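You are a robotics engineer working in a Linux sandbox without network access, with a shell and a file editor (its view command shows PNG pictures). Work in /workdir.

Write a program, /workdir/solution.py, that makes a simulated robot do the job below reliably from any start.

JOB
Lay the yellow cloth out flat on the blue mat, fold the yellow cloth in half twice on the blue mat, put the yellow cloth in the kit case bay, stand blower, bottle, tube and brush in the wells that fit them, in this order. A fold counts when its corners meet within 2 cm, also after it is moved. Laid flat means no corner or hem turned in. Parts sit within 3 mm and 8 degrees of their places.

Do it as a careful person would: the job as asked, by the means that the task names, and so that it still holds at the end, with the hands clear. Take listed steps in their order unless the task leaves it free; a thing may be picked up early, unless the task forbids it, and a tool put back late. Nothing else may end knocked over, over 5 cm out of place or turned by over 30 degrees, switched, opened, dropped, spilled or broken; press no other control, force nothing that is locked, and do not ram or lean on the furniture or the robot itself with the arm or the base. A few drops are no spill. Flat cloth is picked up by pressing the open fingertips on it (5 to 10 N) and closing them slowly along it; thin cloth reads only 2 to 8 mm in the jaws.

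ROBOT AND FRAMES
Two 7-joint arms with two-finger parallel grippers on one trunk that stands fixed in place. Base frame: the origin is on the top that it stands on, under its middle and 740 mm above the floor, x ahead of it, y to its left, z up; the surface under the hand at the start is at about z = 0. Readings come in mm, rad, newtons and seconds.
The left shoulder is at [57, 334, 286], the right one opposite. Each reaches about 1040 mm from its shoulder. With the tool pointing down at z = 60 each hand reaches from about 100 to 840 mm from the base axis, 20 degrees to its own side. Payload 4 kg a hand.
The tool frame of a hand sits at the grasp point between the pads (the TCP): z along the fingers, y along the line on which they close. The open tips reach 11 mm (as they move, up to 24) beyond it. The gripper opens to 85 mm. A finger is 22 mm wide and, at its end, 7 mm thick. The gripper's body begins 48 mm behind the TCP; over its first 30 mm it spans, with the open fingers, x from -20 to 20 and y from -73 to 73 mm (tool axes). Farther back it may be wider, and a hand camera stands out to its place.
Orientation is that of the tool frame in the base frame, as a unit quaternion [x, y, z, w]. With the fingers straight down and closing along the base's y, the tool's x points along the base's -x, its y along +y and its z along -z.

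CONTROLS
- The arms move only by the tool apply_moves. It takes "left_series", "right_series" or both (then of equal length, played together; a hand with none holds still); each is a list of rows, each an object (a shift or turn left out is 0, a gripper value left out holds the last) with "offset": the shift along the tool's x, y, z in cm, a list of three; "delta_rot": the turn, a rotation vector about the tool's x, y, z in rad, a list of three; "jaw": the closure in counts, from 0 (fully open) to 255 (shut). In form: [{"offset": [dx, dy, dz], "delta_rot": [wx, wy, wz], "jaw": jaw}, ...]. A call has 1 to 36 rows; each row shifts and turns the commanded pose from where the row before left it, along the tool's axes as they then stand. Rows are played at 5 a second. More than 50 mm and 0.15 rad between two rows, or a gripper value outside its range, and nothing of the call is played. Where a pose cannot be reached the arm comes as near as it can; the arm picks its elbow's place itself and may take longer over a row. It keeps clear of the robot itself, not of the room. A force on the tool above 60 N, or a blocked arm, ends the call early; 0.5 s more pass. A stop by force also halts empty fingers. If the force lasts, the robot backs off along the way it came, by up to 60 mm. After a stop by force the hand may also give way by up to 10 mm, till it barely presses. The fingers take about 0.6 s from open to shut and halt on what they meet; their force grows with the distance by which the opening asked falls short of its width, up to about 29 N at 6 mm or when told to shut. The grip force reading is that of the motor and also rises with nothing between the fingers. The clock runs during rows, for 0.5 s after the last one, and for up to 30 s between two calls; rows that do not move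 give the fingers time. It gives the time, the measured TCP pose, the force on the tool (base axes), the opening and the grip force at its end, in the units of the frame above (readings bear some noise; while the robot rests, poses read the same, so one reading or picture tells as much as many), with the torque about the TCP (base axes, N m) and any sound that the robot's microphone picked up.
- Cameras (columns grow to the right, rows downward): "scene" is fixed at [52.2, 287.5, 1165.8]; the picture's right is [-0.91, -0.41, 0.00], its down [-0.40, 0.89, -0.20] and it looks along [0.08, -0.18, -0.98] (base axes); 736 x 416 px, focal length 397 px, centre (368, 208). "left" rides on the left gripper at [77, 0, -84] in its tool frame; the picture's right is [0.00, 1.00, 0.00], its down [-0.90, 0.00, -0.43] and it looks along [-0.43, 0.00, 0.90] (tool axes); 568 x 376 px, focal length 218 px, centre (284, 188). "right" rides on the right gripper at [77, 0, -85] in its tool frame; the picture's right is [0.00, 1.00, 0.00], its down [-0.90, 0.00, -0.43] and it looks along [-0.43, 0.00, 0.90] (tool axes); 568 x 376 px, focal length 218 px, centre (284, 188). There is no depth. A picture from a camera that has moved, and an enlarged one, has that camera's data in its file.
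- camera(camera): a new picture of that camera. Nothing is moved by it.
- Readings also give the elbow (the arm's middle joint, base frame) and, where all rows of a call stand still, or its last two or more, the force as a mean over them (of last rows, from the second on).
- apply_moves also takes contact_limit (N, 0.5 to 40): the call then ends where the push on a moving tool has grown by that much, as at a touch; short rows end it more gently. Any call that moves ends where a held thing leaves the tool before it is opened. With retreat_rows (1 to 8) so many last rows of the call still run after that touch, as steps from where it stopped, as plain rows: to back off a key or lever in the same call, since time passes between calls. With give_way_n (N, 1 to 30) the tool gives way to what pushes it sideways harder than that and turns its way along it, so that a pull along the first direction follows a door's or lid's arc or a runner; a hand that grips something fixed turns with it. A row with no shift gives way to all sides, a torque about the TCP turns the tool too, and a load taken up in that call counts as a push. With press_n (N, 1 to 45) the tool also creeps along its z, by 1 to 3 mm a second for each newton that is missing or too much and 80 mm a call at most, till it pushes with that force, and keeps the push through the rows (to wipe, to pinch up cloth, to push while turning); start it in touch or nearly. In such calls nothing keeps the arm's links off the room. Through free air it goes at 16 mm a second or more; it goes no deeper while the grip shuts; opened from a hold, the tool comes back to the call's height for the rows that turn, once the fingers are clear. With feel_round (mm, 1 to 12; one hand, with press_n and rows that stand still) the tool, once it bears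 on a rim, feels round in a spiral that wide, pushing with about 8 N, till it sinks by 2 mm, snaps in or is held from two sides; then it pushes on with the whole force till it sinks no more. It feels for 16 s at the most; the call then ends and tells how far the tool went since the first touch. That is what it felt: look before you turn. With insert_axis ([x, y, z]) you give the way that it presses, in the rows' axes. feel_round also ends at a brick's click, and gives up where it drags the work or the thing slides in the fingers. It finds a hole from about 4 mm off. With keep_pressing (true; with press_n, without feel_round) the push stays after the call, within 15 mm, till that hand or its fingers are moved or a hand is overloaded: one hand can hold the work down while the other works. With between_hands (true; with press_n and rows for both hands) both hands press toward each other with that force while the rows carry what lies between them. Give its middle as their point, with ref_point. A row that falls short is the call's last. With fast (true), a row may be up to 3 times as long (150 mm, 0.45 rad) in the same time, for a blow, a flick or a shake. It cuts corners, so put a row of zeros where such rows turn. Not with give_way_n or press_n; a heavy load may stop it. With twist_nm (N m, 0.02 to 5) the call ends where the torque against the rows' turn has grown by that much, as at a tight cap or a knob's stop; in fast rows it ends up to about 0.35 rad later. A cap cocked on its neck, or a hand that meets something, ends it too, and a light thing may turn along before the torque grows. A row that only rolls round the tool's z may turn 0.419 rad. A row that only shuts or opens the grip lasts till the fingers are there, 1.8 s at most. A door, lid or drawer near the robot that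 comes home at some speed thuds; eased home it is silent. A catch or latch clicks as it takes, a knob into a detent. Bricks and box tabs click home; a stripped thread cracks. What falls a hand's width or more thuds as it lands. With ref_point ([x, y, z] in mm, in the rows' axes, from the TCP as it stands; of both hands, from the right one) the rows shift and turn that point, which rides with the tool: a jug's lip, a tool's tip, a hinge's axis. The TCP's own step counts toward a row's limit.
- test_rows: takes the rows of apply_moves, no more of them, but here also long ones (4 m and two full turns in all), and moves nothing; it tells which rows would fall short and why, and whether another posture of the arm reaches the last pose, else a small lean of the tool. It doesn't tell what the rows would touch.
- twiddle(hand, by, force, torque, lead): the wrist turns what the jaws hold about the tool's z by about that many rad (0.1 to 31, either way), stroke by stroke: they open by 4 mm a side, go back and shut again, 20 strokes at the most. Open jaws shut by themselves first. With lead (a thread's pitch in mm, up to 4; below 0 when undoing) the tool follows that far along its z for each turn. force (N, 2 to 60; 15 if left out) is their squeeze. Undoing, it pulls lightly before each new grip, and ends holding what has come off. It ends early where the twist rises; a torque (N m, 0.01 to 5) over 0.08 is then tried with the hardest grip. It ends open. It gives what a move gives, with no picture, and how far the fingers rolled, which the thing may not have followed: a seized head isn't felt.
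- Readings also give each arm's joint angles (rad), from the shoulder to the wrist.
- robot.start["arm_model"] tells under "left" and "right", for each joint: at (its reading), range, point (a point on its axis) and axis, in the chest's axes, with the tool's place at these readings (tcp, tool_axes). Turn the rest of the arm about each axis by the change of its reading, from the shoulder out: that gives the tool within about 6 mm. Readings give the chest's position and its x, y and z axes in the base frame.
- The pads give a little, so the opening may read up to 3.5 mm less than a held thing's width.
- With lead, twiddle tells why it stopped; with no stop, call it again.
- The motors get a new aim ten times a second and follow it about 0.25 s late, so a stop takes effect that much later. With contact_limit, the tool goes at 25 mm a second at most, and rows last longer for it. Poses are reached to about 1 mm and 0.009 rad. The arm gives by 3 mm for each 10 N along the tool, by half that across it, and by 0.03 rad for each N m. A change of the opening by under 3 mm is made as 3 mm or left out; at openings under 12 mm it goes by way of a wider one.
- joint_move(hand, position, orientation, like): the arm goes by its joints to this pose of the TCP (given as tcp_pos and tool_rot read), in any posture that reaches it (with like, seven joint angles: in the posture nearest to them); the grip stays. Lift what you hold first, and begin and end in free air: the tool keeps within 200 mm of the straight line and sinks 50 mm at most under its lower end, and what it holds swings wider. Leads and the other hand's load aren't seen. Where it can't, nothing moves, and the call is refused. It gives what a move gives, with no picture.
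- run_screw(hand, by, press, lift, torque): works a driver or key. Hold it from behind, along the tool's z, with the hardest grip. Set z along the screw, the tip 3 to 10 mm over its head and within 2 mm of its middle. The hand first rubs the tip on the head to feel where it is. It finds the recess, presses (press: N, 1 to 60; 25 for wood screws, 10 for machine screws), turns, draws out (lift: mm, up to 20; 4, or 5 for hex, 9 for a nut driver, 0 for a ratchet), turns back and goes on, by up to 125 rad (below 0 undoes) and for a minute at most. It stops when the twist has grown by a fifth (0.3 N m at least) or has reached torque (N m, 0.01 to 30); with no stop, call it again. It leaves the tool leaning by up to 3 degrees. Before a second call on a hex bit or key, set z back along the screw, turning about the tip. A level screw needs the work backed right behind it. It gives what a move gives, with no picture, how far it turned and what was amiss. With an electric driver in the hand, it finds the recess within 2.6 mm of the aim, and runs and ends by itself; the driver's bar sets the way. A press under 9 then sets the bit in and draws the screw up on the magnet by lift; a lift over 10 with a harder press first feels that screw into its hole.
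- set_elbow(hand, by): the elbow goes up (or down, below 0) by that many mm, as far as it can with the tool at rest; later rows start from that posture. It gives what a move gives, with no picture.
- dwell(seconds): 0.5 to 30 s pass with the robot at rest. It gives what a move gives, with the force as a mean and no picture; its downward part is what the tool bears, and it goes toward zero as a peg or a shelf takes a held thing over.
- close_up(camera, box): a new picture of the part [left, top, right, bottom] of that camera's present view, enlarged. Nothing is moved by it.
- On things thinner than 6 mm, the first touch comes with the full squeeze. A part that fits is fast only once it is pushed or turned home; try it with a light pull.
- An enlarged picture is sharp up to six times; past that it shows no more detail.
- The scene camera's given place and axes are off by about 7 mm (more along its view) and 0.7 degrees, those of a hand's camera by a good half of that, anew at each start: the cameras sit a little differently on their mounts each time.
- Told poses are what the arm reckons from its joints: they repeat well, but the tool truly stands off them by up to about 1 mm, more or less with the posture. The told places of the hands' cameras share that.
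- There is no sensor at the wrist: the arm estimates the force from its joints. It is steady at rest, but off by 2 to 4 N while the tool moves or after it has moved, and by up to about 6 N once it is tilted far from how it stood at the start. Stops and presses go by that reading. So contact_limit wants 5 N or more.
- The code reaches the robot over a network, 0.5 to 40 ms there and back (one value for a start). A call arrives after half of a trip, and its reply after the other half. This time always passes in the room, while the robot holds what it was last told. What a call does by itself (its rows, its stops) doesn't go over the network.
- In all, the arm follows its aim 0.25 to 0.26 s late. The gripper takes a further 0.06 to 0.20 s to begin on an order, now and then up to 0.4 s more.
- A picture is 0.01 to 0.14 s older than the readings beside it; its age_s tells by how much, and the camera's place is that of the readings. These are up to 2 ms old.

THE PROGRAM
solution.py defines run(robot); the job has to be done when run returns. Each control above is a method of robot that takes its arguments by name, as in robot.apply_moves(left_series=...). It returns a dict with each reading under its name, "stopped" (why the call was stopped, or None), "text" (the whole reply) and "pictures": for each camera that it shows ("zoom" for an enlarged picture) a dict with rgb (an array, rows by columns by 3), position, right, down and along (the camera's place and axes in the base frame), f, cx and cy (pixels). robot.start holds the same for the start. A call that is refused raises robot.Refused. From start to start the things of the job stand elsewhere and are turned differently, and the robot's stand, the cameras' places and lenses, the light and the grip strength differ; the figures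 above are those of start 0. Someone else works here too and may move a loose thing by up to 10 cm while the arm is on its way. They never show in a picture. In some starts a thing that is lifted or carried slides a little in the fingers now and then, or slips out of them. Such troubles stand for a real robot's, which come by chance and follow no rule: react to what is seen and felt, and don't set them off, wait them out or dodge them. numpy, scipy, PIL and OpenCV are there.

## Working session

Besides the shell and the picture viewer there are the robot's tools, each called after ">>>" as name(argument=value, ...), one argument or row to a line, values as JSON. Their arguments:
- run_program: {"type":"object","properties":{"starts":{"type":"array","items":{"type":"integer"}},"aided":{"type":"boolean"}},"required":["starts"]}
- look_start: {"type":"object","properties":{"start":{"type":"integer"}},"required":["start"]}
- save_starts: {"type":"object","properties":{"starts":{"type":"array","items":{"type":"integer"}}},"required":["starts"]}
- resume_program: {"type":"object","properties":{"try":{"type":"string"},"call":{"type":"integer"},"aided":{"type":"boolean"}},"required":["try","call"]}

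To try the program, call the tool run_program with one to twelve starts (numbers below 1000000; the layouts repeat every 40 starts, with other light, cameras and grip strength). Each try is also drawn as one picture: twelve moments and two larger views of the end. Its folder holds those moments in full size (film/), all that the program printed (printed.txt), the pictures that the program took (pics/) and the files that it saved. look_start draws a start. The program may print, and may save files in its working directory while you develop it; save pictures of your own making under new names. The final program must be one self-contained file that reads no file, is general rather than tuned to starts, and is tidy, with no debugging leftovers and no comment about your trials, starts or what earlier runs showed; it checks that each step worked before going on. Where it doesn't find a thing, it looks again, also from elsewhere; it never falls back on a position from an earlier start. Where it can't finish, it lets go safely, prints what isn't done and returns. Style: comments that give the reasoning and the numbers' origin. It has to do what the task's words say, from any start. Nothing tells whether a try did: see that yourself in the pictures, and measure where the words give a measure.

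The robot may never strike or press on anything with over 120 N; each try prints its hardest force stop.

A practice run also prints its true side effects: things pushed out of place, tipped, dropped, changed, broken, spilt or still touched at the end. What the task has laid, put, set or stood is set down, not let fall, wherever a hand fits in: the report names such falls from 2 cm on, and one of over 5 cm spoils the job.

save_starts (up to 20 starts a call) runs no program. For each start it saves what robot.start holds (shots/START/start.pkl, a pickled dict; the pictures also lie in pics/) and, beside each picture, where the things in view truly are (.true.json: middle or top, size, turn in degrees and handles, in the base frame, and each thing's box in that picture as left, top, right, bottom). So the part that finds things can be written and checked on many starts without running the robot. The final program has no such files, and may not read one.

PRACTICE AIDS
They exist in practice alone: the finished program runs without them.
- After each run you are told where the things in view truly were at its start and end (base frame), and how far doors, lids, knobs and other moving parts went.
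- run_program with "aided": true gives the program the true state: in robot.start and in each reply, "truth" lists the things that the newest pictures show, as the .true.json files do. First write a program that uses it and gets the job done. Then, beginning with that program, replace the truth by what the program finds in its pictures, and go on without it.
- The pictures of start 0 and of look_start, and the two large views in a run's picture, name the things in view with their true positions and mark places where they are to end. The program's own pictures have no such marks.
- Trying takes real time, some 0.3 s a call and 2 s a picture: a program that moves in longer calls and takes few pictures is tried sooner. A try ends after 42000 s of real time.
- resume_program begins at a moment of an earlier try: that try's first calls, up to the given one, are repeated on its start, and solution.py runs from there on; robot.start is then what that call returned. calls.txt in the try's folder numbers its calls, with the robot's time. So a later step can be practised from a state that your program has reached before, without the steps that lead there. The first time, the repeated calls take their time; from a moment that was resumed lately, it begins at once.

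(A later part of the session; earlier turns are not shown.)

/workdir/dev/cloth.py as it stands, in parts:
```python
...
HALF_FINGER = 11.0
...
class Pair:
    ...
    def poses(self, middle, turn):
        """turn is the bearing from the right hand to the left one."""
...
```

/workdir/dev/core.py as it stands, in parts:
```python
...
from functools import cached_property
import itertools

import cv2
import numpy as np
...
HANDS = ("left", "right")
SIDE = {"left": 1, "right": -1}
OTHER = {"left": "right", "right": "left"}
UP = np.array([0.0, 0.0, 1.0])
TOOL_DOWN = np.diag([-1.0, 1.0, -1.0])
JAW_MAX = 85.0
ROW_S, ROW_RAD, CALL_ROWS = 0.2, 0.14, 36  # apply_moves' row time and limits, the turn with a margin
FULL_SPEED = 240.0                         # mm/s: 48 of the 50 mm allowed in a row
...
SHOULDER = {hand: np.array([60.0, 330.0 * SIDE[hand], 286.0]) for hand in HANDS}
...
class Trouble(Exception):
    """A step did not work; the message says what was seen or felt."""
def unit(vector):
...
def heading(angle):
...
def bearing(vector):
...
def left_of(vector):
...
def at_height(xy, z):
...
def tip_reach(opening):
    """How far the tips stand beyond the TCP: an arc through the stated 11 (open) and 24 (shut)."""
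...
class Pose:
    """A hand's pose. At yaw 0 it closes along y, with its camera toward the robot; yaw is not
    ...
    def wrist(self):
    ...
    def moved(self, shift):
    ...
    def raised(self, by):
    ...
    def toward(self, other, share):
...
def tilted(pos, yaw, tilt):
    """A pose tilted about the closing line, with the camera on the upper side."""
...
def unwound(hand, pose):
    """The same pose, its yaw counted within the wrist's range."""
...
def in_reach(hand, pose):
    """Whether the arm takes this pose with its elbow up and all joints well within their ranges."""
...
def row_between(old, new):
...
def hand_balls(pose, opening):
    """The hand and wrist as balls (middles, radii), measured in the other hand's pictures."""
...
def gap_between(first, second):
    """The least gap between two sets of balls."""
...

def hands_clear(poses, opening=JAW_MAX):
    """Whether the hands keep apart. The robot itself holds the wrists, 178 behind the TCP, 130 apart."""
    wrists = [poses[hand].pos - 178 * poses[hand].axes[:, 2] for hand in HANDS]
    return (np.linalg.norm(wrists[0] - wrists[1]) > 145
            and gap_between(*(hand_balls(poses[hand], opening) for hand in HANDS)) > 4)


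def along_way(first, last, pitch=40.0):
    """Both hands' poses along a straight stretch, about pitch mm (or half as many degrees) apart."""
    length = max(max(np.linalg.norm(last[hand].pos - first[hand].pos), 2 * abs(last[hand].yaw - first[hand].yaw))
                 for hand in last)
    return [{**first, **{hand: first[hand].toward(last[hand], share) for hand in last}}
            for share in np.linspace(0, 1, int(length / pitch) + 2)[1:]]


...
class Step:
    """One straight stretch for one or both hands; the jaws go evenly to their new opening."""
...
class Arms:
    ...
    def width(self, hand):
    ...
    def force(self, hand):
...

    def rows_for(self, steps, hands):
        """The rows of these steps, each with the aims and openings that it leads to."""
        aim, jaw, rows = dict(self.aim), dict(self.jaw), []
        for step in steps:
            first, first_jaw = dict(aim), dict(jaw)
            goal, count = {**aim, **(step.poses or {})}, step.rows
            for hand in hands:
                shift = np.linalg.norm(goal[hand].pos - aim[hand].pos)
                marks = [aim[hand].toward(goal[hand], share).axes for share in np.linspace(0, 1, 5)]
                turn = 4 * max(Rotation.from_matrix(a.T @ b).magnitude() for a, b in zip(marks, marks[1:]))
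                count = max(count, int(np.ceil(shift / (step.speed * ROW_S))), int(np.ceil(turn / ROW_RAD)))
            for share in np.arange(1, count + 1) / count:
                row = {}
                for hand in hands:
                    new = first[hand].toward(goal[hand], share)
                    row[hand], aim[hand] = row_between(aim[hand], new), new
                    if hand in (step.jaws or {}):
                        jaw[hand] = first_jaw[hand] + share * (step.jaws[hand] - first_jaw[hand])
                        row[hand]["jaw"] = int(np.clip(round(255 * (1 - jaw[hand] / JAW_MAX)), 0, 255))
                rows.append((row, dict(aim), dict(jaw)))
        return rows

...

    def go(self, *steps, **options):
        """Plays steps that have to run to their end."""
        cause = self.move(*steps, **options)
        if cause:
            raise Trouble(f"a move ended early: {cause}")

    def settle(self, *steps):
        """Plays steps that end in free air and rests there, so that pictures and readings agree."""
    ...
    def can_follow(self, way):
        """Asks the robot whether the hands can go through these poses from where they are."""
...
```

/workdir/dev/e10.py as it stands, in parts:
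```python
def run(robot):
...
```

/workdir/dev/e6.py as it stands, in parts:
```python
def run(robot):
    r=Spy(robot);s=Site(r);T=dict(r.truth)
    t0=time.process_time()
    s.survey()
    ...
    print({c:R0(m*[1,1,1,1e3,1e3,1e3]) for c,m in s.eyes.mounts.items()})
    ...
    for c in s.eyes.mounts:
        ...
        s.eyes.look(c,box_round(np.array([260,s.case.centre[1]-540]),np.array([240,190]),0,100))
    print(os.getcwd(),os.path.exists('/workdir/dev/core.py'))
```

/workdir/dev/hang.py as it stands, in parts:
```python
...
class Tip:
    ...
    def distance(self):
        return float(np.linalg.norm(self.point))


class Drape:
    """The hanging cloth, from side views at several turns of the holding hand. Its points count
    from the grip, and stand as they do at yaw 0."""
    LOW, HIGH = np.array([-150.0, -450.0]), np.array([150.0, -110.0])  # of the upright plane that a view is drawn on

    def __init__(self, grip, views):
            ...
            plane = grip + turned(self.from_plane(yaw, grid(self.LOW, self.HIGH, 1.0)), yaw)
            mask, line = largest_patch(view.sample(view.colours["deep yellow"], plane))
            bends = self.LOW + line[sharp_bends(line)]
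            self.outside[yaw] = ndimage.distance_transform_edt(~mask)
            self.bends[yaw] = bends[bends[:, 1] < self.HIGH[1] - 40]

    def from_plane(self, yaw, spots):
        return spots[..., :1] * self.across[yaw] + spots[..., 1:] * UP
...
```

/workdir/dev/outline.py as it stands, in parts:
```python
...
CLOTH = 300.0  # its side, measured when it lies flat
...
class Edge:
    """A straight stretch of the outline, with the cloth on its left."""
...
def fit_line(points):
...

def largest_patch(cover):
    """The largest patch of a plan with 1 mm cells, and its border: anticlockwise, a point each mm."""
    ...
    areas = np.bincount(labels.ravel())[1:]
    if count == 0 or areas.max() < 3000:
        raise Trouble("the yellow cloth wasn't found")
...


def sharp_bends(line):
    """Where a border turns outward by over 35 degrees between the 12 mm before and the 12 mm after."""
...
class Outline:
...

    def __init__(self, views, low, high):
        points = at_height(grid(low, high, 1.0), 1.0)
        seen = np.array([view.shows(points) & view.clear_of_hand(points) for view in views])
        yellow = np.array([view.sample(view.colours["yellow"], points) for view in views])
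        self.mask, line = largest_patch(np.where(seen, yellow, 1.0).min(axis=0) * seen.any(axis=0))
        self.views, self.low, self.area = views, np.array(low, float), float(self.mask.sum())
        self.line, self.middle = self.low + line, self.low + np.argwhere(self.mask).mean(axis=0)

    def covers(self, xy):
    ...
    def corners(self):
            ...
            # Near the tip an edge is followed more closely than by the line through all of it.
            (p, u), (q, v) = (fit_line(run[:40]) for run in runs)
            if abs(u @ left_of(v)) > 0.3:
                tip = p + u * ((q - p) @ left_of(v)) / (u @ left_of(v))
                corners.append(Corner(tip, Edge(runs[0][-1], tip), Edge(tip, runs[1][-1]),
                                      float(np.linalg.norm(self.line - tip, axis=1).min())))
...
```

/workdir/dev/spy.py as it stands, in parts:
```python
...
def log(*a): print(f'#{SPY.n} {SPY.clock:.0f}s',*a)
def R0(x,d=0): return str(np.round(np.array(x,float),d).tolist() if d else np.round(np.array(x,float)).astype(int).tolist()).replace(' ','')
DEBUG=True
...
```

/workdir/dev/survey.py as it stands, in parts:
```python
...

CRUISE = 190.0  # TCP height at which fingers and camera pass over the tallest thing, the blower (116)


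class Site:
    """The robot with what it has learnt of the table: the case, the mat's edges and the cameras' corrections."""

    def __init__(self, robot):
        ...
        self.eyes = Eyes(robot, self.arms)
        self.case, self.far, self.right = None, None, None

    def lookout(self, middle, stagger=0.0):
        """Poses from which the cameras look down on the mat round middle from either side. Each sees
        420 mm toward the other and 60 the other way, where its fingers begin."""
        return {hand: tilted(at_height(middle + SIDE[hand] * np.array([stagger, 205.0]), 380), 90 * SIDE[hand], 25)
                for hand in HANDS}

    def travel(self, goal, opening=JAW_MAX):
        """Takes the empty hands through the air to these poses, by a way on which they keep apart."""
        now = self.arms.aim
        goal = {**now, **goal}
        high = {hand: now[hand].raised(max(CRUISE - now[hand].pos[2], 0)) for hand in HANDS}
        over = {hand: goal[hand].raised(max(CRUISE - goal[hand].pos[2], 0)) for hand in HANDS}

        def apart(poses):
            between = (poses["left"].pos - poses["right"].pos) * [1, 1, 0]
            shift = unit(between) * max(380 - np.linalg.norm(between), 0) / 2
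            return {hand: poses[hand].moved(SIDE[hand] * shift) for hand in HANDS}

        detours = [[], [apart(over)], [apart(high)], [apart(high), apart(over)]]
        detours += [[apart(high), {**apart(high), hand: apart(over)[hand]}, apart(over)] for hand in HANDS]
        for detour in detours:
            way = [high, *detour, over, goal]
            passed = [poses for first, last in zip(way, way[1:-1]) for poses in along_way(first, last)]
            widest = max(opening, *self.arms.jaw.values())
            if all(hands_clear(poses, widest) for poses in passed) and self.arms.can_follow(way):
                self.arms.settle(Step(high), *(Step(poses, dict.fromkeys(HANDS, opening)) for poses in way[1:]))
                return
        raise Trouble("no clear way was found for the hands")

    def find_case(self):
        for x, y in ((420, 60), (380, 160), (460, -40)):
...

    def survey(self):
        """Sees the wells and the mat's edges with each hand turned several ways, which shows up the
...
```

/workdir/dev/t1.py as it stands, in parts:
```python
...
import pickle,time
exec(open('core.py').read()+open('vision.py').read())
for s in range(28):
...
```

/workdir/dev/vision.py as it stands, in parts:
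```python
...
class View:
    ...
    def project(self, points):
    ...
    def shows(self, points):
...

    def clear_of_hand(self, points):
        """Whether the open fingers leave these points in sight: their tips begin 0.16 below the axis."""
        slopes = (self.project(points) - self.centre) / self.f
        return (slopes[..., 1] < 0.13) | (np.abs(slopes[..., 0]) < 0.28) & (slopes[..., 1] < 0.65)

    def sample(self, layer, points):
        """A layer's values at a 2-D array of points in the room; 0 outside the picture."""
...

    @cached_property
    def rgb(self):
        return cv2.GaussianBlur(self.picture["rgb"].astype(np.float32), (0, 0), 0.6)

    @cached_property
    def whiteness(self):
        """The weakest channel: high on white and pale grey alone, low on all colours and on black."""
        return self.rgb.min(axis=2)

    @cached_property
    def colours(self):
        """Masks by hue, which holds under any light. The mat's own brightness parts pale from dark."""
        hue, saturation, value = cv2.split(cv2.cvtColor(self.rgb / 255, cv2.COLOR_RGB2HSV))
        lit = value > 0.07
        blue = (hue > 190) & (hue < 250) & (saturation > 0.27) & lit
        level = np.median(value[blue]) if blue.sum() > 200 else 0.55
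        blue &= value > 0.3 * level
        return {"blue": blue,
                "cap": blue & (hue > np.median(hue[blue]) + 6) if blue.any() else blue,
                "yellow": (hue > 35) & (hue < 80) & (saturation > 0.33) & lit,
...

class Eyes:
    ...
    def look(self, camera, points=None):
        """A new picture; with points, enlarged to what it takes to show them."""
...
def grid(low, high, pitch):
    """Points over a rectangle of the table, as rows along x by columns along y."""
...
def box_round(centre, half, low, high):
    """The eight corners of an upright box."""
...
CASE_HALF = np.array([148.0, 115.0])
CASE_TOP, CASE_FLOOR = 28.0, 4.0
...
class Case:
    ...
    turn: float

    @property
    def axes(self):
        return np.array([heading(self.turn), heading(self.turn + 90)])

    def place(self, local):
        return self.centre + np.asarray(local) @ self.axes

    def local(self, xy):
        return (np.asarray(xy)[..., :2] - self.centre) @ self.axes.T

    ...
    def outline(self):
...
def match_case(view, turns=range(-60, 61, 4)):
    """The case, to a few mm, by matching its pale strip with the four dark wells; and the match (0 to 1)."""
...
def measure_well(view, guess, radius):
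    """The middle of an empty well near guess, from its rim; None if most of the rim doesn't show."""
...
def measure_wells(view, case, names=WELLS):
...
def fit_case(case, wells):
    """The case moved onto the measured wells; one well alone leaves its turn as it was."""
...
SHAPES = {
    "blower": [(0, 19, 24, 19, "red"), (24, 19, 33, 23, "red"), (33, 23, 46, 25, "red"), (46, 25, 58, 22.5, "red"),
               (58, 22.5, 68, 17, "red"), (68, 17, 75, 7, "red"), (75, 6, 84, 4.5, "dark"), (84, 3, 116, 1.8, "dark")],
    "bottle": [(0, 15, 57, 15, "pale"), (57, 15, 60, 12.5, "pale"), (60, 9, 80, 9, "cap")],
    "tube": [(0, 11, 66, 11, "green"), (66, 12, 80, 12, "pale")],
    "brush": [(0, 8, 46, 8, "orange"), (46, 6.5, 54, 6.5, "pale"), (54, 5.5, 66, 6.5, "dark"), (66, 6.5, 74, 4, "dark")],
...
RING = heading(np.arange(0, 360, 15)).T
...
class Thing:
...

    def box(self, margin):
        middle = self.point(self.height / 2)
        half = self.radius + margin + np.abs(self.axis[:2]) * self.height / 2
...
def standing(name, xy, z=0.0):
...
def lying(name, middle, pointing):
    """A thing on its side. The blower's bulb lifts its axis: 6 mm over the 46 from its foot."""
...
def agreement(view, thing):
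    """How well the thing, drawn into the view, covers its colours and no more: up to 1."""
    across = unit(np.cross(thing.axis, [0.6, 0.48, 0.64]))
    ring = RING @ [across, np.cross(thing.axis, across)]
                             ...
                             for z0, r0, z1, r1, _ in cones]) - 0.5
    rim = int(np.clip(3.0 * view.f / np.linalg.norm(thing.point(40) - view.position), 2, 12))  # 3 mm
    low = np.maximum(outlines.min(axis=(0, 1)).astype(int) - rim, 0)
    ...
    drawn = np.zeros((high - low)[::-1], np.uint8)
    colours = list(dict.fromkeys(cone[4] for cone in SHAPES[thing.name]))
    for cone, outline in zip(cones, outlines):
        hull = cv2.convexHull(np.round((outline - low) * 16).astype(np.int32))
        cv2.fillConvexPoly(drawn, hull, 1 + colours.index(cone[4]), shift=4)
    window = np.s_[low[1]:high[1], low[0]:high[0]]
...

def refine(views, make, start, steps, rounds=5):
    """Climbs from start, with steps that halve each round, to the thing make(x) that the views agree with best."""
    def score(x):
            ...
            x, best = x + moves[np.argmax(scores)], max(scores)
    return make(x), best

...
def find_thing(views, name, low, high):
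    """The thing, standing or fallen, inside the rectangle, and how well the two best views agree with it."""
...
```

```bash
cd /workdir/dev; python3 - <<'E'
s=open('core.py').read()
s=s.replace("import itertools\n","import itertools\nimport re\n")
a=s.index("def hands_clear(");b=s.index("def along_way(")
s=s[:a]+'''def hands_gap(poses, opening):
    """The gap between the hands. The robot itself holds their points 178 behind the TCP about 140 apart."""
    wrists = [poses[hand].pos - 178 * poses[hand].axes[:, 2] for hand in HANDS]
    return min(np.linalg.norm(wrists[0] - wrists[1]) - 140,
               gap_between(*(hand_balls(poses[hand], opening) for hand in HANDS)))


'''+s[b:]
a=s.index("    def rows_for(");b=s.index("    def go(self")
s=s[:a]+'''    def elbow_swing(self, hand):
        """By how much the elbow has swung off its highest place, round the line from shoulder to wrist."""
        along = unit(self.pose(hand).wrist - SHOULDER[hand])
        elbow, top = (unit(np.cross(along, way)) for way in (self.readings[hand + "_elbow"] - SHOULDER[hand], UP))
        return np.degrees(np.arccos(np.clip(elbow @ top, -1, 1)))

    def raise_elbows(self, swing):
        """Turns of a hand swing its elbow aside, toward the mast, the other arm or the next table."""
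        for hand in HANDS:
            if self.elbow_swing(hand) > swing:
                log('elbow', hand, round(self.elbow_swing(hand)))
                self.readings.update(self.robot.set_elbow(hand=hand, by=400))
                self.aim[hand] = self.pose(hand)
                log('elbow now', round(self.elbow_swing(hand)))

    def rows_for(self, steps, hands):
        """The rows of these steps, each with its step's number and the aims and openings that it leads to."""
        aim, jaw, rows = dict(self.aim), dict(self.jaw), []
        for number, step in enumerate(steps):
            first, first_jaw = dict(aim), dict(jaw)
            goal, count = {**aim, **(step.poses or {})}, step.rows
            for hand in hands:
                shift = np.linalg.norm(goal[hand].pos - aim[hand].pos)
                marks = [aim[hand].toward(goal[hand], share).axes for share in np.linspace(0, 1, 5)]
                turn = 4 * max(Rotation.from_matrix(a.T @ b).magnitude() for a, b in zip(marks, marks[1:]))
                count = max(count, int(np.ceil(shift / (step.speed * ROW_S))), int(np.ceil(turn / ROW_RAD)))
            for share in np.arange(1, count + 1) / count:
                row = {}
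                for hand in hands:
                    new = first[hand].toward(goal[hand], share)
                    row[hand], aim[hand] = row_between(aim[hand], new), new
                    if hand in (step.jaws or {}):
                        jaw[hand] = first_jaw[hand] + share * (step.jaws[hand] - first_jaw[hand])
                        row[hand]["jaw"] = int(np.clip(round(255 * (1 - jaw[hand] / JAW_MAX)), 0, 255))
                rows.append((row, number, dict(aim), dict(jaw)))
        return rows

    def move(self, *steps, again=True, **options):
        """Plays the steps. Returns why they ended early, or None. An arm that falls short gets
        one more go with its elbow up."""
        hands = [hand for hand in HANDS if any(hand in {**(s.poses or {}), **(s.jaws or {})} for s in steps)]
        rows = self.rows_for(steps, hands)
        for first in range(0, len(rows), CALL_ROWS):
            part = rows[first:first + CALL_ROWS]
            series = {hand + "_series": [row[hand] for row, *_ in part] for hand in hands}
            reply = self.robot.apply_moves(**series, **options)
            self.readings.update(reply)
            short = next((line for line in reply["text"].splitlines() if "out of reach" in line), None)
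            cause = reply["stopped"] or short
            last = re.search(r"row (\\d+)", reply["text"]) if cause else None
            _, number, self.aim, self.jaw = part[min(int(last.group(1)), len(part)) - 1 if last else -1]
            for hand in hands:
                # Rows add to the robot's own aim, which is known only from the readings after a
                # stop. Pressed on something the tool stands off its aim, so no reading is taken then.
                seen = self.pose(hand)
                astray = np.linalg.norm(seen.pos - self.aim[hand].pos) > 1.5 and seen.pos[2] > 75
                if cause or astray or "press_n" in options:
                    self.aim[hand] = seen
            if short and again and not reply["stopped"]:
                self.raise_elbows(8)
                return self.move(Step({hand: self.aim[hand] for hand in hands}), *steps[number:], again=False, **options)
            if cause:
                return cause
        return None

'''+s[b:]
open('core.py','w').write(s)

s=open('vision.py').read()
s=s.replace('''    def box(self, margin):
        middle = self.point''','''    @cached_property
    def rims(self):
        """Points round the lower and upper end of each of its cones."""
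        across = unit(np.cross(self.axis, [0.6, 0.48, 0.64]))  # any direction off its axis will do
        ring = RING @ [across, np.cross(self.axis, across)]
        return np.array([np.vstack([self.point(z0) + r0 * ring, self.point(z1) + r1 * ring])
                         for z0, r0, z1, r1, _ in SHAPES[self.name]])

    @cached_property
    def balls(self):
        """Balls that fill it, and points on its rims."""
        heights = np.arange(4.0, self.height, 8.0)
        profile = np.reshape([cone[:4] for cone in SHAPES[self.name]], (-1, 2)).T
        radii = np.minimum(np.interp(heights, *profile), np.minimum(heights, self.height - heights))
        rims = self.rims[:, ::3].reshape(-1, 3)
        return np.vstack([self.foot + heights[:, None] * self.axis, rims]), np.append(radii, np.zeros(len(rims)))

    def box(self, margin):
        middle = self.point''')
a=s.index("    across = unit(np.cross(thing.axis");b=s.index("    rim = int(np.clip(3.0")
s=s[:a]+'''    cones, outlines = SHAPES[thing.name], view.project(thing.rims) - 0.5
    eye = (view.position - thing.foot) @ thing.axis
    far_first = sorted(range(len(cones)), key=lambda i: -abs((cones[i][0] + cones[i][2]) / 2 - eye))
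'''+s[b:]
s=s.replace('''    for cone, outline in zip(cones, outlines):
        hull = cv2.convexHull(np.round((outline - low) * 16).astype(np.int32))
        cv2.fillConvexPoly(drawn, hull, 1 + colours.index(cone[4]), shift=4)''','''    for i in far_first:
        hull = cv2.convexHull(np.round((outlines[i] - low) * 16).astype(np.int32))
        cv2.fillConvexPoly(drawn, hull, 1 + colours.index(cones[i][4]), shift=4)''').replace("cone[4] for cone in SHAPES[thing.name]","cone[4] for cone in cones")
open('vision.py','w').write(s)

s=open('survey.py').read()
s=s.replace('''        self.case, self.far, self.right = None, None, None
''','''        self.case, self.far, self.right = None, None, None
        self.things, self.stood = {}, []  # by name; the names of those that stand in their wells

    def clearance(self, balls, but=None):
        """The least gap between these balls and the case, the robot's posts and the things."""
        middles, radii = balls
        beyond = np.column_stack([np.abs(self.case.local(middles)) - CASE_HALF, middles[:, 2] - CASE_TOP])
        gaps = [np.min(np.linalg.norm(np.maximum(beyond, 0), axis=1) - radii), gap_between(balls, POSTS)]
        return min(gaps + [gap_between(balls, thing.balls) for name, thing in self.things.items() if name != but])

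    def over_case(self, x):
        """A pose from which the left camera has all wells in sight, ahead of its fingers."""
        return tilted([x, self.case.centre[1] + 125, 390], 90, 25)

    def follow_case(self, view):
        """Checks in a whole view that the case is where it was, and finds it anew if it isn't."""
        empty = [name for name in WELLS if name not in self.stood] or list(WELLS)[-1:]
        wells = measure_wells(view, self.case, empty)
        if len(wells) < min(len(empty), 2):
            case, match = match_case(view, self.case.turn + np.arange(-32, 33, 2))
            log('case anew', R0(case.centre), case.turn, round(match, 2))
            if match > 0.45 and np.abs(case.outline() - self.case.outline()).max() > 6:
                self.move_case(fit_case(case, measure_wells(view, case, empty)))

    def move_case(self, case):
        self.case = case
        self.things.update({name: standing(name, case.well(name), CASE_FLOOR) for name in self.stood})
''')
s=s.replace('''CRUISE = 190.0  # TCP height at which fingers and camera pass over the tallest thing, the blower (116)
''','''CRUISE = 190.0  # TCP height at which fingers and camera pass over the tallest thing, the blower (116)
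# The mast's foot and the arms' bases, as stacks of balls.
POSTS = (np.array([(x, y, z) for x, y in ((0, 0), (60, 330), (60, -330)) for z in range(0, 200, 30)], float),
         np.repeat([68.0, 55.0, 55.0], 7))
''')
s=s.replace('''        now = self.arms.aim
        goal''','''        self.arms.raise_elbows(45)
        now = self.arms.aim
        goal''')
s=s.replace('''        for detour in detours:
''','''        widest = max(opening, *self.arms.jaw.values())
        least = min(4, hands_gap(high, widest) - 2, hands_gap(over, widest) - 2)
        for detour in detours:
''').replace('''            widest = max(opening, *self.arms.jaw.values())
            if all(hands_clear(poses, widest) for poses in passed) and''','''            if all(hands_gap(poses, widest) > least for poses in passed) and''')
open('survey.py','w').write(s)

s=open('hang.py').read()
s=s.replace('''            mask, line = largest_patch(view.sample(view.colours["deep yellow"], plane))
            bends = self.LOW + line[sharp_bends(line)]
            self.outside[yaw] = ndimage.distance_transform_edt(~mask)
            self.bends[yaw] = bends[bends[:, 1] < self.HIGH[1] - 40]
''','''            mask, line = largest_patch(view.sample(view.colours["deep yellow"], plane))
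            self.outside[yaw] = ndimage.distance_transform_edt(view.shows(plane) & ~mask)
            # The outline also bends where the picture's border cuts it.
            bends, inside = line[sharp_bends(line)], ndimage.binary_erosion(view.shows(plane), iterations=12)
            self.bends[yaw] = self.LOW + bends[inside[tuple(bends.astype(int).T)]]
''')
s=s.replace('''        return float(np.linalg.norm(self.point))
''','''        return float(np.linalg.norm(self.point))

    @property
    def promise(self):
        """A tip about one side's length from the grip lies on a hem near the next corner. One that
        juts out far hangs alone; near the axis two corners often hang together like a shut book."""
        return min(self.seen, 5) + np.linalg.norm(self.point[:2]) / 25 - abs(self.distance - 290) / 22
''')
open('hang.py','w').write(s)

s=open('outline.py').read()
s=s.replace("areas.max() < 3000","areas.max() < 1500")
s=s.replace('''    def __init__(self, views, low, high):
        points = at_height(grid(low, high, 1.0), 1.0)
''','''    def __init__(self, views, low, high, z=1.0):
        points = at_height(grid(low, high, 1.0), z)
''').replace("self.views, self.low, self.area = views, np.array(low, float), float(self.mask.sum())","self.views, self.low, self.z, self.area = views, np.array(low, float), z, float(self.mask.sum())")
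s=s.replace('''    @property
    def inward(self):
        return left_of(self.along)
''','''    @property
    def inward(self):
        return left_of(self.along)

    @property
    def middle(self):
        return (self.start + self.end) / 2
''')
s=s.rstrip()+'''

    def stray(self, edge):
        """How far the outline strays from a straight edge."""
        return cdist(np.linspace(edge.start, edge.end, 40), self.line).min(axis=1).max()

    @cached_property
    def hems(self):
        """Whole sides of the cloth that lie free between two square corners, each with its flaws in mm."""
        square = [corner for corner in self.corners if abs(corner.angle - 90) < 20 and corner.gap < 7
                  and min(corner.before.length, corner.after.length) > 25]
        hems = []
        for first, second in itertools.permutations(square, 2):
            edge = Edge(first.tip, second.tip)
            if (abs(edge.length - CLOTH) < 25 and self.stray(edge) < 25
                    and min(first.after.along @ edge.along, second.before.along @ edge.along) > 0.93):
                hems.append((edge, abs(edge.length - CLOTH) + first.gap + second.gap
                             + (abs(first.angle - 90) + abs(second.angle - 90)) / 2))
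        return hems

    @cached_property
    def sides(self):
        """The four straight lines that fit the outline best, as edges in anticlockwise order."""
        box = cv2.boxPoints(cv2.minAreaRect(self.line.astype(np.float32))).astype(float)
        box = box[np.argsort([bearing(point - self.middle) for point in box])]
        ends = [int(np.argmin(np.linalg.norm(self.line - point, axis=1))) for point in box]
        lines = []
        for first, last in zip(ends, np.roll(ends, -1)):
            count = (last - first) % len(self.line)
            lines.append(fit_line(np.roll(self.line, -first, axis=0)[count // 12:max(count - count // 12, 2)]))
        tips = [meeting(lines[i - 1], lines[i]) for i in range(4)]
        return [Edge(tips[i - 1], tips[i]) for i in range(4)]

    def side(self, outward):
        """The side that faces this way."""
        return min(self.sides, key=lambda edge: edge.inward @ heading(outward))

    def shift_in(self, view, point):
        """How far the cloth round this point has shifted in a new, closer view; None if it isn't there."""
        half, play = 30, 14
        near = grid(point - half, point + half + 0.5, 1.0)
        wide = at_height(grid(point - half - play, point + half + play + 0.5, 1.0), self.z)
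        seen = (view.shows(wide) & view.clear_of_hand(wide, 0.08)).astype(np.float32)
        signs = seen * (2 * view.sample(view.colours["yellow"], wide) - 1)
        known = (2.0 * self.covers(near) - 1).astype(np.float32)
        agree = (cv2.matchTemplate(signs, known, cv2.TM_CCORR)
                 / np.maximum(cv2.matchTemplate(seen, np.ones_like(known), cv2.TM_CCORR), 0.4 * known.size))
        shifts = grid((-play, -play), (play + 1, play + 1), 1.0)
        best = np.unravel_index(np.argmax(agree - 0.002 * np.linalg.norm(shifts, axis=-1)), agree.shape)
        log('shift', R0(shifts[best]), round(float(agree[best]), 2))
        return shifts[best] if agree[best] > 0.7 and np.abs(shifts[best]).max() < play else None
'''
s=s.replace('''def largest_patch(''','''def meeting(first, second):
    """Where two lines, each a point and a direction, cross."""
    (p, u), (q, v) = first, second
    return p + u * ((q - p) @ left_of(v)) / (u @ left_of(v) or 1e-9)


def largest_patch(''')
s=s.replace('''            (p, u), (q, v) = (fit_line(run[:40]) for run in runs)
            if abs(u @ left_of(v)) > 0.3:
                tip = p + u * ((q - p) @ left_of(v)) / (u @ left_of(v))
''','''            before, after = (fit_line(run[:40]) for run in runs)
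            if abs(before[1] @ left_of(after[1])) > 0.3:
                tip = meeting(before, after)
''')
open('outline.py','w').write(s)
s=open('vision.py').read()
s=s.replace('''    def clear_of_hand(self, points):
        """Whether the open fingers leave these points in sight: their tips begin 0.16 below the axis."""
        slopes = (self.project(points) - self.centre) / self.f
        return (slopes[..., 1] < 0.13) | (np.abs(slopes[..., 0]) < 0.28) & (slopes[..., 1] < 0.65)
''','''    def clear_of_hand(self, points, gap=0.28):
        """Whether the fingers leave these points in sight. As slopes off the camera's axis, their
        tips begin 0.11 to 0.16 below it, and fully open they stand 0.28 to either side."""
        slopes = (self.project(points) - self.centre) / self.f
        return (slopes[..., 1] < 0.09) | (np.abs(slopes[..., 0]) < gap) & (slopes[..., 1] < 0.65)
''')
open('vision.py','w').write(s)
E
cat > parts.py <<'E'
# ---------------------------------------------------------------- handling the four things

# The TCP's height on a thing. The pads lie on its widest part, and at 30 degrees of tilt
# the fingertips end just above the case when it stands in its well.
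GRIP_HEIGHT = {"blower": 54.0, "bottle": 52.0, "tube": 52.0, "brush": 55.0}
GRIP_WIDTH = {"blower": 49.0, "bottle": 30.0, "tube": 22.0, "brush": 16.0}
PLAY = 20.0       # by which the jaws open wider than a thing
SQUEEZE = 7.0     # by which they are told to shut narrower: this gives their full force
HOVER = 75.0      # above a grip, for a last look
PARKED = 140.0    # the band along the mat's right edge that the cloth never sweeps
WELL_YAW = -50.0  # the right hand then reaches the wells past the row and past the left arm's base


@dataclass(frozen=True)
class Hold:
    """How a thing sits between the pads. They centre it and leave it three freedoms: the hand's
    tilt at which it is upright, the TCP's height on it, and how far its axis misses the TCP."""
    hand: str
    name: str
    tilt: float
    height: float
    miss: float

    def thing(self, pose):
        across, axis = (pose.axes @ np.insert(heading(angle), 1, 0) for angle in (self.tilt, self.tilt - 90))
        return Thing(self.name, pose.pos - self.height * axis + self.miss * across, axis)

    def standing_at(self, foot, yaw):
        pose = tilted(np.zeros(3), yaw, self.tilt)
        return pose.moved(foot - self.thing(pose).foot)


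def grip_on(thing, hand, yaw, tilt):
    """The pose that takes a thing, standing or lying, with this yaw and tilt, and the hold that it gives."""
    pose = unwound(hand, tilted(thing.point(GRIP_HEIGHT[thing.name] if thing.upright else 42), yaw, tilt))
    tips = (pose.pos[2] - tip_reach(GRIP_WIDTH[thing.name]) * np.cos(np.radians(tilt))
            - HALF_FINGER * abs(np.sin(np.radians(tilt))))
    pose = pose.raised(max(1.5 - tips, 0))
    axis, foot = thing.axis @ pose.axes, (thing.foot - pose.pos) @ pose.axes
    upright = bearing(axis[[0, 2]]) + 90
    return pose, Hold(hand, thing.name, upright, -foot @ axis, foot[[0, 2]] @ heading(upright))


class Parts:
    """Moves the blower, the bottle, the tube and the brush."""

    def __init__(self, site):
        self.site, self.arms = site, site.arms
        self.cloth = None  # balls over the cloth while it lies on the mat
        self.hold = None

    def locate(self):
        """Finds the things that aren't in their wells, from further places if need be."""
        site, views = self.site, []
        low, high = np.array([10.0, site.right]), np.array([site.far, site.case.centre[1] + 150])
        for middle, stagger in (((-160, 230), 60), ((-160, 260), -70), ((-200, 450), 60), ((-120, 650), -40)):
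            site.travel(site.lookout(np.add([site.far, site.right], middle), stagger))
            views += [site.eyes.look(hand) for hand in HANDS]
            found = {}
            for name in (name for name in WELLS if name not in site.stood):
                thing, score = find_thing(views, name, low, high)
                if thing is not None:
                    spot = thing.point(40)[:2]
                    close = [site.eyes.look(view.camera, thing.box(35)) for view in views[-2:] if view.shows(thing.point(40))]
                    thing, score = find_thing(close, name, spot - 60, spot + 60)
                found[name] = (thing, score)
            log('locate', {n: (t and R0(t.foot), t and bool(t.upright), round(s, 2), t and miss(t)) for n, (t, s) in found.items()})
            site.things.update({name: thing for name, (thing, score) in found.items() if score > 0.45})
            missing = [name for name, (_, score) in found.items() if score <= 0.45]
            if not missing:
                return
        raise Trouble(f"the {missing[0]} wasn't found")

    def gap(self, hand, pose, opening, name):
        """The room round the hand; its fingertips may come close to the mat."""
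        middles, radii = hand_balls(pose, opening)
        return min(self.site.clearance((middles, radii), but=name), np.min((middles[:, 2] - radii)[radii > 6]) + 5)

    def grips(self, name, hands, toward):
        """The grips that keep clear of everything else, those first that have most room and turn least."""
        thing, grips = self.site.things[name], []
        if thing.upright:  # under 30 degrees the blower's nozzle would meet the gripper's body
            angles = itertools.product(range(0, 360, 15), (30, 40))
        else:  # a quarter turn about the closing line is to stand it up
            angles = [(bearing(thing.axis), 45), (bearing(thing.axis), 52), (bearing(thing.axis) + 180, -32)]
        for hand, (yaw, tilt) in itertools.product(hands, angles):
            pose, hold = grip_on(thing, hand, yaw, tilt)
            way = [pose.raised(z) for z in (0, 25, 50, HOVER)]
            if in_reach(hand, way[0]) and in_reach(hand, way[-1]):
                room = min(self.gap(hand, step, GRIP_WIDTH[name] + PLAY, name) for step in way)
                if room > 3:
                    cost = abs(pose.yaw - toward) / 25 + abs(tilt) / 5 + 8 * (hand == "left") - min(room, 22)
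                    grips.append((cost, pose, hold))
        return [grip[1:] for grip in sorted(grips, key=lambda grip: grip[0])]

    def carrying_way(self, hold, start, foot, yaw):
        """Poses that take the held thing from the pose start to stand with its foot above this point.
        It is carried as low as it can be, by a detour if need be, so that a slip does least harm."""
        def free(pose):
            balls = hold.thing(pose).balls
            return (self.site.clearance(balls, but=hold.name) > 9 and in_reach(hold.hand, pose)
                    and (self.cloth is None or gap_between(balls, self.cloth) > 0)
                    and self.gap(hold.hand, pose, GRIP_WIDTH[hold.name], hold.name) > 6)

        thing = hold.thing(start)
        first, last = thing.point(GRIP_HEIGHT[hold.name])[:2], foot[:2]
        across = left_of(unit(last - first))
        vias = [first + share * (last - first) + aside * across
                for aside in (0, 50, -50, 100, -100, 160, -160) for share in (0.5, 0.2, 0.8)]
        vias = [via for via in vias if 40 < via[0] < self.site.far - 30 and via[1] > self.site.right + 30]
        for z in (15, 45, 95, 135)[0 if thing.upright else 2:]:
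            for via in vias if z > foot[2] - 1 else ():
                legs = np.linalg.norm([via - first, last - via], axis=1)
                count = int(max(legs.sum() / 25, abs(yaw - start.yaw) / 8)) + 2
                spots = np.column_stack([np.interp(np.linspace(0, legs.sum(), count), [0, legs[0], legs.sum()], line)
                                         for line in np.transpose([first, via, last])])
                way = []
                for spot, turn in zip(spots, np.linspace(start.yaw, yaw, count)):
                    way.append(hold.standing_at(at_height(spot, z), turn))
                    if len(way) > 1 and not free(way[-1]):
                        break
                else:
                    return [start.raised(max(z - thing.foot[2], 0))] + way
        return None

    def stand_by(self, hand, point):
        """A pose in which the idle hand is out of the way and has this point in sight."""
        spot = np.array([430.0, np.clip(point[1] + 330 * SIDE[hand], -520, 500), 390.0])
        return tilted(spot, 90 * SIDE[hand], 25)

    def pick(self, name, pose, hold):
        """Takes a last look from above the grip, since the thing may have been moved, and grips it."""
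        site, hand, thing = self.site, hold.hand, self.site.things[name]
        site.travel({hand: pose.raised(HOVER), OTHER[hand]: self.stand_by(OTHER[hand], thing.foot)}, GRIP_WIDTH[name] + PLAY)
        views = [site.eyes.look(hand, thing.box(20))]
        if thing.upright:
            seen, score = refine(views, lambda x: standing(name, x), thing.foot[:2], [3.0, 3.0])
        else:
            seen, score = refine(views, lambda x: lying(name, x[:2], x[2]),
                                 [*thing.point(40)[:2], bearing(thing.axis)], [3.0, 3.0, 6.0])
        shift = seen.point(hold.height) - thing.point(hold.height)
        log('pick', name, hand, round(pose.yaw), round(hold.tilt), R0(shift, 1), round(score, 2), miss(seen))
        if score < 0.45 or np.linalg.norm(shift) > 10:
            raise Trouble(f"the {name} is no longer where it was")
        pose = pose.moved(shift)
        self.arms.go(Step({hand: pose.raised(15)}, speed=90), Step({hand: pose}, speed=45), Step(rows=1))
        self.arms.go(Step(jaws={hand: GRIP_WIDTH[name] - SQUEEZE}, rows=4), Step(rows=2))
        log('grip', self.arms.width(hand), self.arms.readings[hand + '_finger_force'])
        self.hold = hold
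        self.check_grip()

    def check_grip(self):
        """Empty jaws reach the opening asked; on a thing they stop at most 3.5 short of its width."""
        hold = self.hold
        if not -SQUEEZE + 1 < self.arms.width(hold.hand) - GRIP_WIDTH[hold.name] < 6:
            self.hold = None
            raise Trouble(f"the {hold.name} isn't in the hand")

    def carry(self, foot, yaw):
        hand = self.hold.hand
        way = self.carrying_way(self.hold, self.arms.aim[hand], foot, yaw)
        if way is None:
            raise Trouble(f"no clear way was found for the {self.hold.name}")
        helper = {OTHER[hand]: self.stand_by(OTHER[hand], foot)}
        if SIDE[hand] * (foot[1] - way[0].pos[1]) < 0:  # the idle hand makes room first
            self.arms.go(Step(helper))
        self.arms.go(Step({hand: way[0]}, speed=80), *(Step({hand: pose}, speed=150) for pose in way[1:]))
        self.arms.settle(Step({hand: way[-1], **helper}))
        self.check_grip()

    def look_at_hold(self):
        """Measures with both cameras whether the thing has slid or turned between the pads."""
        hold, pose = self.hold, self.arms.pose(self.hold.hand)
        views = [self.site.eyes.look(hand, hold.thing(pose).box(15)) for hand in HANDS]

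        def fitted(start):
            def thing(x):
                return Hold(hold.hand, hold.name, *x).thing(pose)
            return refine(views, thing, start, [4.0, 4.0, 2.0], result=lambda x: Hold(hold.hand, hold.name, *x))

        as_taken = np.mean([agreement(view, hold.thing(pose)) for view in views])
        new, score = max((fitted([hold.tilt + turn, hold.height, hold.miss]) for turn in (0, 14, -14)), key=lambda r: r[1])
        log('hold', R0([hold.tilt, hold.height, hold.miss], 1), round(as_taken, 2), '->', R0([new.tilt, new.height, new.miss], 1), round(score, 2), 'true', true_hold(hold, pose))
        if DEBUG: dump_hold(views, hold, pose)
        if score > as_taken + 0.06:
            self.hold = new
        return self.hold is new

    def release(self):
        hold, pose = self.hold, self.arms.aim[self.hold.hand]
        self.hold = None
        self.arms.go(Step(jaws={hold.hand: GRIP_WIDTH[hold.name] + 14}, rows=4), Step(rows=1),
                     Step({hold.hand: pose.raised(25)}, speed=60))
        self.arms.settle(Step({hold.hand: pose.raised(HOVER)}, speed=120))

    def lower(self, foot, speed):
        """Lowers the held thing's foot to this point. Returns whether it met something on the way."""
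        hand = self.hold.hand
        goal = self.hold.standing_at(foot, self.arms.aim[hand].yaw)
        cause = self.arms.move(Step({hand: goal}, speed=speed), contact_limit=6)
        self.check_grip()
        return cause is not None

    def seen_standing(self, hand, name, foot):
        """Looks down on the thing that was just let go. Returns whether it stands there."""
        view = self.site.eyes.look(hand, standing(name, foot, foot[2]).box(20))
        thing, score = refine([view], lambda x: standing(name, x, foot[2]), foot[:2], [3.0, 3.0])
        self.site.things[name] = thing
        log('stands', name, R0(thing.foot - foot, 1), round(score, 2), miss(thing))
        return score > 0.45 and np.linalg.norm(thing.foot - foot) < 5

    def set_down(self, spot, yaw):
        """Stands the held thing on the mat."""
        hand, name = self.hold.hand, self.hold.name
        self.carry(at_height(spot, 15), yaw)
        self.look_at_hold()
        self.arms.go(Step({hand: self.hold.standing_at(at_height(spot, 7), yaw)}, speed=80))
        self.lower(at_height(spot, -1.5), 15)
        self.release()
        if not self.seen_standing(hand, name, at_height(spot, 0)):
            raise Trouble(f"the {name} doesn't stand where it was set down")

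    def parking(self, hold, start):
        """A free spot in the band along the mat's right edge that this hold reaches, and the yaw there."""
        site, options = self.site, []
        for spot in grid((180, site.right + 50), (site.far - 44, site.right + 111), 20.0).reshape(-1, 2):
            room = site.clearance(standing(hold.name, spot).balls, but=hold.name)
            if room > 25:
                cost = np.linalg.norm(spot - start.pos[:2]) / 10 + abs(spot[1] - site.right - 80) / 3 - min(room, 45)
                options += [(cost + abs(turn) / 8, spot, start.yaw + turn) for turn in range(-90, 91, 30)]
        for _, spot, yaw in sorted(options, key=lambda option: option[0]):
            pose = hold.standing_at(at_height(spot, 0), yaw)
            if (in_reach(hold.hand, pose) and in_reach(hold.hand, pose.raised(HOVER))
                    and min(self.gap(hold.hand, pose.raised(z), GRIP_WIDTH[hold.name] + PLAY, hold.name) for z in (0, 40)) > 10):
                return (spot, yaw) if self.carrying_way(hold, start, at_height(spot, 15), yaw) else None
        return None

    def park(self, name):
        for pose, hold in self.grips(name, HANDS, -90)[:12]:
            place = self.parking(hold, pose)
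            if place and self.site.way_to({hold.hand: pose, OTHER[hold.hand]: self.stand_by(OTHER[hold.hand], pose.pos)}):
                self.pick(name, pose, hold)
                self.set_down(*place)
                return
        raise Trouble(f"no way was found to move the {name}")

    def recover(self):
        """After a step that failed: sets down what is still held, and frees the hands."""
        if self.hold is not None:
            try:
                self.check_grip()
                place = self.parking(self.hold, self.arms.aim[self.hold.hand])
                if place:
                    self.set_down(*place)
            except Trouble as trouble:
                print("While setting a thing aside:", trouble)
        if self.hold is not None:
            self.lower(at_height(self.hold.thing(self.arms.aim[self.hold.hand]).foot, -2), 25)
            self.release()
        self.site.withdraw()

    def clear_mat(self, outline):
        """Stands the things that the cloth would sweep over aside, the outermost first."""
        spots = grid(outline.line.min(axis=0), outline.line.max(axis=0) + 20, 20.0).reshape(-1, 2)
        middles = at_height(spots[outline.covers(spots)], 25)
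        self.cloth = (middles, np.full(len(middles), 30.0))  # a heap is up to 55 high
        self.locate()
        troubles = 0
        while troubles < 6:
            in_the_way = [thing for thing in self.site.things.values() if not thing.upright
                          or thing.foot[1] + thing.radius > self.site.right + PARKED]
            if not in_the_way:
                self.cloth = None
                return
            in_the_way.sort(key=lambda thing: thing.foot[1])
            try:
                self.park(in_the_way[troubles % len(in_the_way)].name)
            except Trouble as trouble:
                print("Trying again:", trouble)
                troubles += 1
                self.recover()
                self.locate()
        raise Trouble("the mat couldn't be cleared for the cloth")

    def before_well(self, hold, start):
        """A point over the bay from which the hand's camera sees the well beside the held thing, and a yaw for it."""
        case = self.site.case
        for turn, off in itertools.product((0, 15, -15, 30, -30, -45), (60, 80, 105)):
            yaw = WELL_YAW + turn
            point = at_height(case.well(hold.name) + off * heading(case.turn), 45)
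            way = [hold.standing_at(at_height(case.well(hold.name) + share * off * heading(case.turn), z), yaw)
                   for share, z in ((0, CASE_FLOOR), (0, 45), (0.33, 45), (0.67, 45), (1, 45))]
            others = [thing.balls for name, thing in self.site.things.items() if name != hold.name]
            if (all(in_reach(hold.hand, pose) for pose in way)
                    and all(gap_between(hand_balls(pose, GRIP_WIDTH[hold.name] + 14), balls) > 4 for pose in way for balls in others)
                    and self.carrying_way(hold, start, point, yaw)):
                return point, yaw
        return None

    def insert(self):
        """Carries the held thing to its well, measures both, and lowers it to the well's floor."""
        site, hand, name = self.site, self.hold.hand, self.hold.name
        for _ in range(3):
            place = self.before_well(self.hold, self.arms.aim[hand])
            if place is None:
                raise Trouble(f"the {name}'s well is out of reach")
            self.carry(*place)
            guess = site.case.well(name)
            well = measure_well(site.eyes.look(hand, box_round(guess, WELLS[name][1] + 14, CASE_TOP, CASE_TOP)), guess, WELLS[name][1])
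            if well is not None:
                break
            site.follow_case(site.eyes.look("left"))
        else:
            raise Trouble(f"the {name}'s well wasn't found")
        site.move_case(fit_case(site.case, {name: well}))
        log('well', name, R0(well - guess, 1), 'true', true_well(name, well))
        self.look_at_hold()
        self.arms.go(*(Step({hand: self.hold.standing_at(at_height(well, z), place[1])}, speed=70) for z in (45, CASE_TOP + 5)))
        if DEBUG: SPY.peek(); log('above', miss(standing(name, well, CASE_TOP + 5)))
        if self.lower(at_height(well, CASE_TOP - 8), 12):
            down = -UP @ self.arms.aim[hand].axes
            self.arms.move(Step({hand: self.arms.aim[hand]}, rows=5), press_n=8, feel_round=5, insert_axis=down.tolist())
            self.check_grip()
        foot = self.hold.thing(self.arms.pose(hand)).foot
        log('entered', R0(foot - at_height(well, 0), 1), R0(self.arms.force(hand)))
        if foot[2] > CASE_TOP - 4:
            self.arms.go(Step({hand: self.arms.aim[hand].raised(20)}, speed=60))
            raise Trouble(f"the {name} didn't go into its well")
        self.lower(at_height(foot, CASE_FLOOR - 1.5), 20)
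        log('seated', R0(self.hold.thing(self.arms.pose(hand)).foot - at_height(well, 0), 1), R0(self.arms.force(hand)))
        self.release()
        if not self.seen_standing(hand, name, at_height(well, CASE_FLOOR)):
            raise Trouble(f"the {name} doesn't stand in its well")
        site.stood.append(name)

    def stand(self, name):
        """Stands a thing in its well. One that has fallen, or that the right hand can't take, is first parked."""
        site = self.site
        for _ in range(6):
            try:
                grips = self.grips(name, ["right"], WELL_YAW)[:8] if site.things[name].upright else []
                grip = next(((pose, hold) for pose, hold in grips if self.before_well(hold, pose)
                             and site.way_to({"right": pose, "left": self.stand_by("left", pose.pos)})), None)
                if grip is None:
                    self.park(name)
                    continue
                self.pick(name, *grip)
                self.insert()
                return
            except Trouble as trouble:
                print("Trying again:", trouble)
                self.recover()
                self.locate()
        raise Trouble(f"the {name} couldn't be stood in its well")
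E
python3 - <<'E'
s=open('/workdir/dev/survey.py').read()
a=s.index("    def travel(");b=s.index("    def find_case(")
s=s[:a]+'''    def way_to(self, goal, opening=JAW_MAX):
        """A way through the air to these poses on which the empty hands keep apart; None if there is none."""
        now = self.arms.aim
        goal = {**now, **goal}
        high = {hand: now[hand].raised(max(CRUISE - now[hand].pos[2], 0)) for hand in HANDS}
        over = {hand: goal[hand].raised(max(CRUISE - goal[hand].pos[2], 0)) for hand in HANDS}

        def apart(poses):
            between = (poses["left"].pos - poses["right"].pos) * [1, 1, 0]
            shift = unit(between) * max(380 - np.linalg.norm(between), 0) / 2
            return {hand: poses[hand].moved(SIDE[hand] * shift) for hand in HANDS}

        # At the ends of this line, high over the table, each hand can turn any way.
        free = {hand: Pose([420, 230 * SIDE[hand], 330], high[hand].yaw) for hand in HANDS}
        detours = [[], [apart(over)], [apart(high)], [apart(high), apart(over)]]
        detours += [[apart(high), {**apart(high), hand: apart(over)[hand]}, apart(over)] for hand in HANDS]
        detours += [[free, {hand: replace(free[hand], yaw=over[hand].yaw) for hand in HANDS}]]
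        widest = max(opening, *self.arms.jaw.values())
        least = min(4, hands_gap(high, widest) - 2, hands_gap(over, widest) - 2)
        for detour in detours:
            way = [high, *detour, over, goal]
            passed = [poses for first, last in zip(way, way[1:-1]) for poses in along_way(first, last)]
            if all(hands_gap(poses, widest) > least for poses in passed) and self.arms.can_follow(way):
                return way
        return None

    def travel(self, goal, opening=JAW_MAX):
        self.arms.raise_elbows(45)
        way = self.way_to(goal, opening)
        if way is None:
            self.arms.raise_elbows(8)
            way = self.way_to(goal, opening)
        if way is None:
            raise Trouble("no clear way was found for the hands")
        self.arms.settle(Step(way[0]), *(Step(poses, dict.fromkeys(HANDS, opening)) for poses in way[1:]))

    def withdraw(self):
        """Opens the jaws a little wider than they stand, and lifts the hands straight off the table."""
        self.arms.move(Step(jaws={hand: min(self.arms.width(hand) + 20, JAW_MAX) for hand in HANDS}, rows=4))
        self.arms.move(Step({hand: pose.raised(max(CRUISE - pose.pos[2], 0)) for hand, pose in self.arms.aim.items()}, speed=100))

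'''+s[b:]
open('/workdir/dev/survey.py','w').write(s)
s=open('/workdir/dev/vision.py').read()
s=s.replace('''def refine(views, make, start, steps, rounds=5):
    """Climbs from start, with steps that halve each round, to the thing make(x) that the views agree with best."""''','''def refine(views, make, start, steps, rounds=5, result=None):
    """Climbs from start, with steps that halve each round, to the x whose thing make(x) the views
    agree with best. Returns that thing, or result(x), and the agreement."""''').replace("    return make(x), best","    return (result or make)(x), best")
s=s.replace("thing.point(40)", "thing.point(40)")
open('/workdir/dev/vision.py','w').write(s)
s=open('/workdir/dev/core.py').read()
s=s.replace("JAW_MAX = 85.0\n","JAW_MAX, HALF_FINGER = 85.0, 11.0\n")
open('/workdir/dev/core.py','w').write(s)
s=open('/workdir/dev/parts.py').read()
s=s.replace("for hand, (yaw, tilt) in itertools.product(hands, angles):","for (yaw, tilt), hand in itertools.product(angles, hands):")
open('/workdir/dev/parts.py','w').write(s)
E
```

```text
(no output)
```

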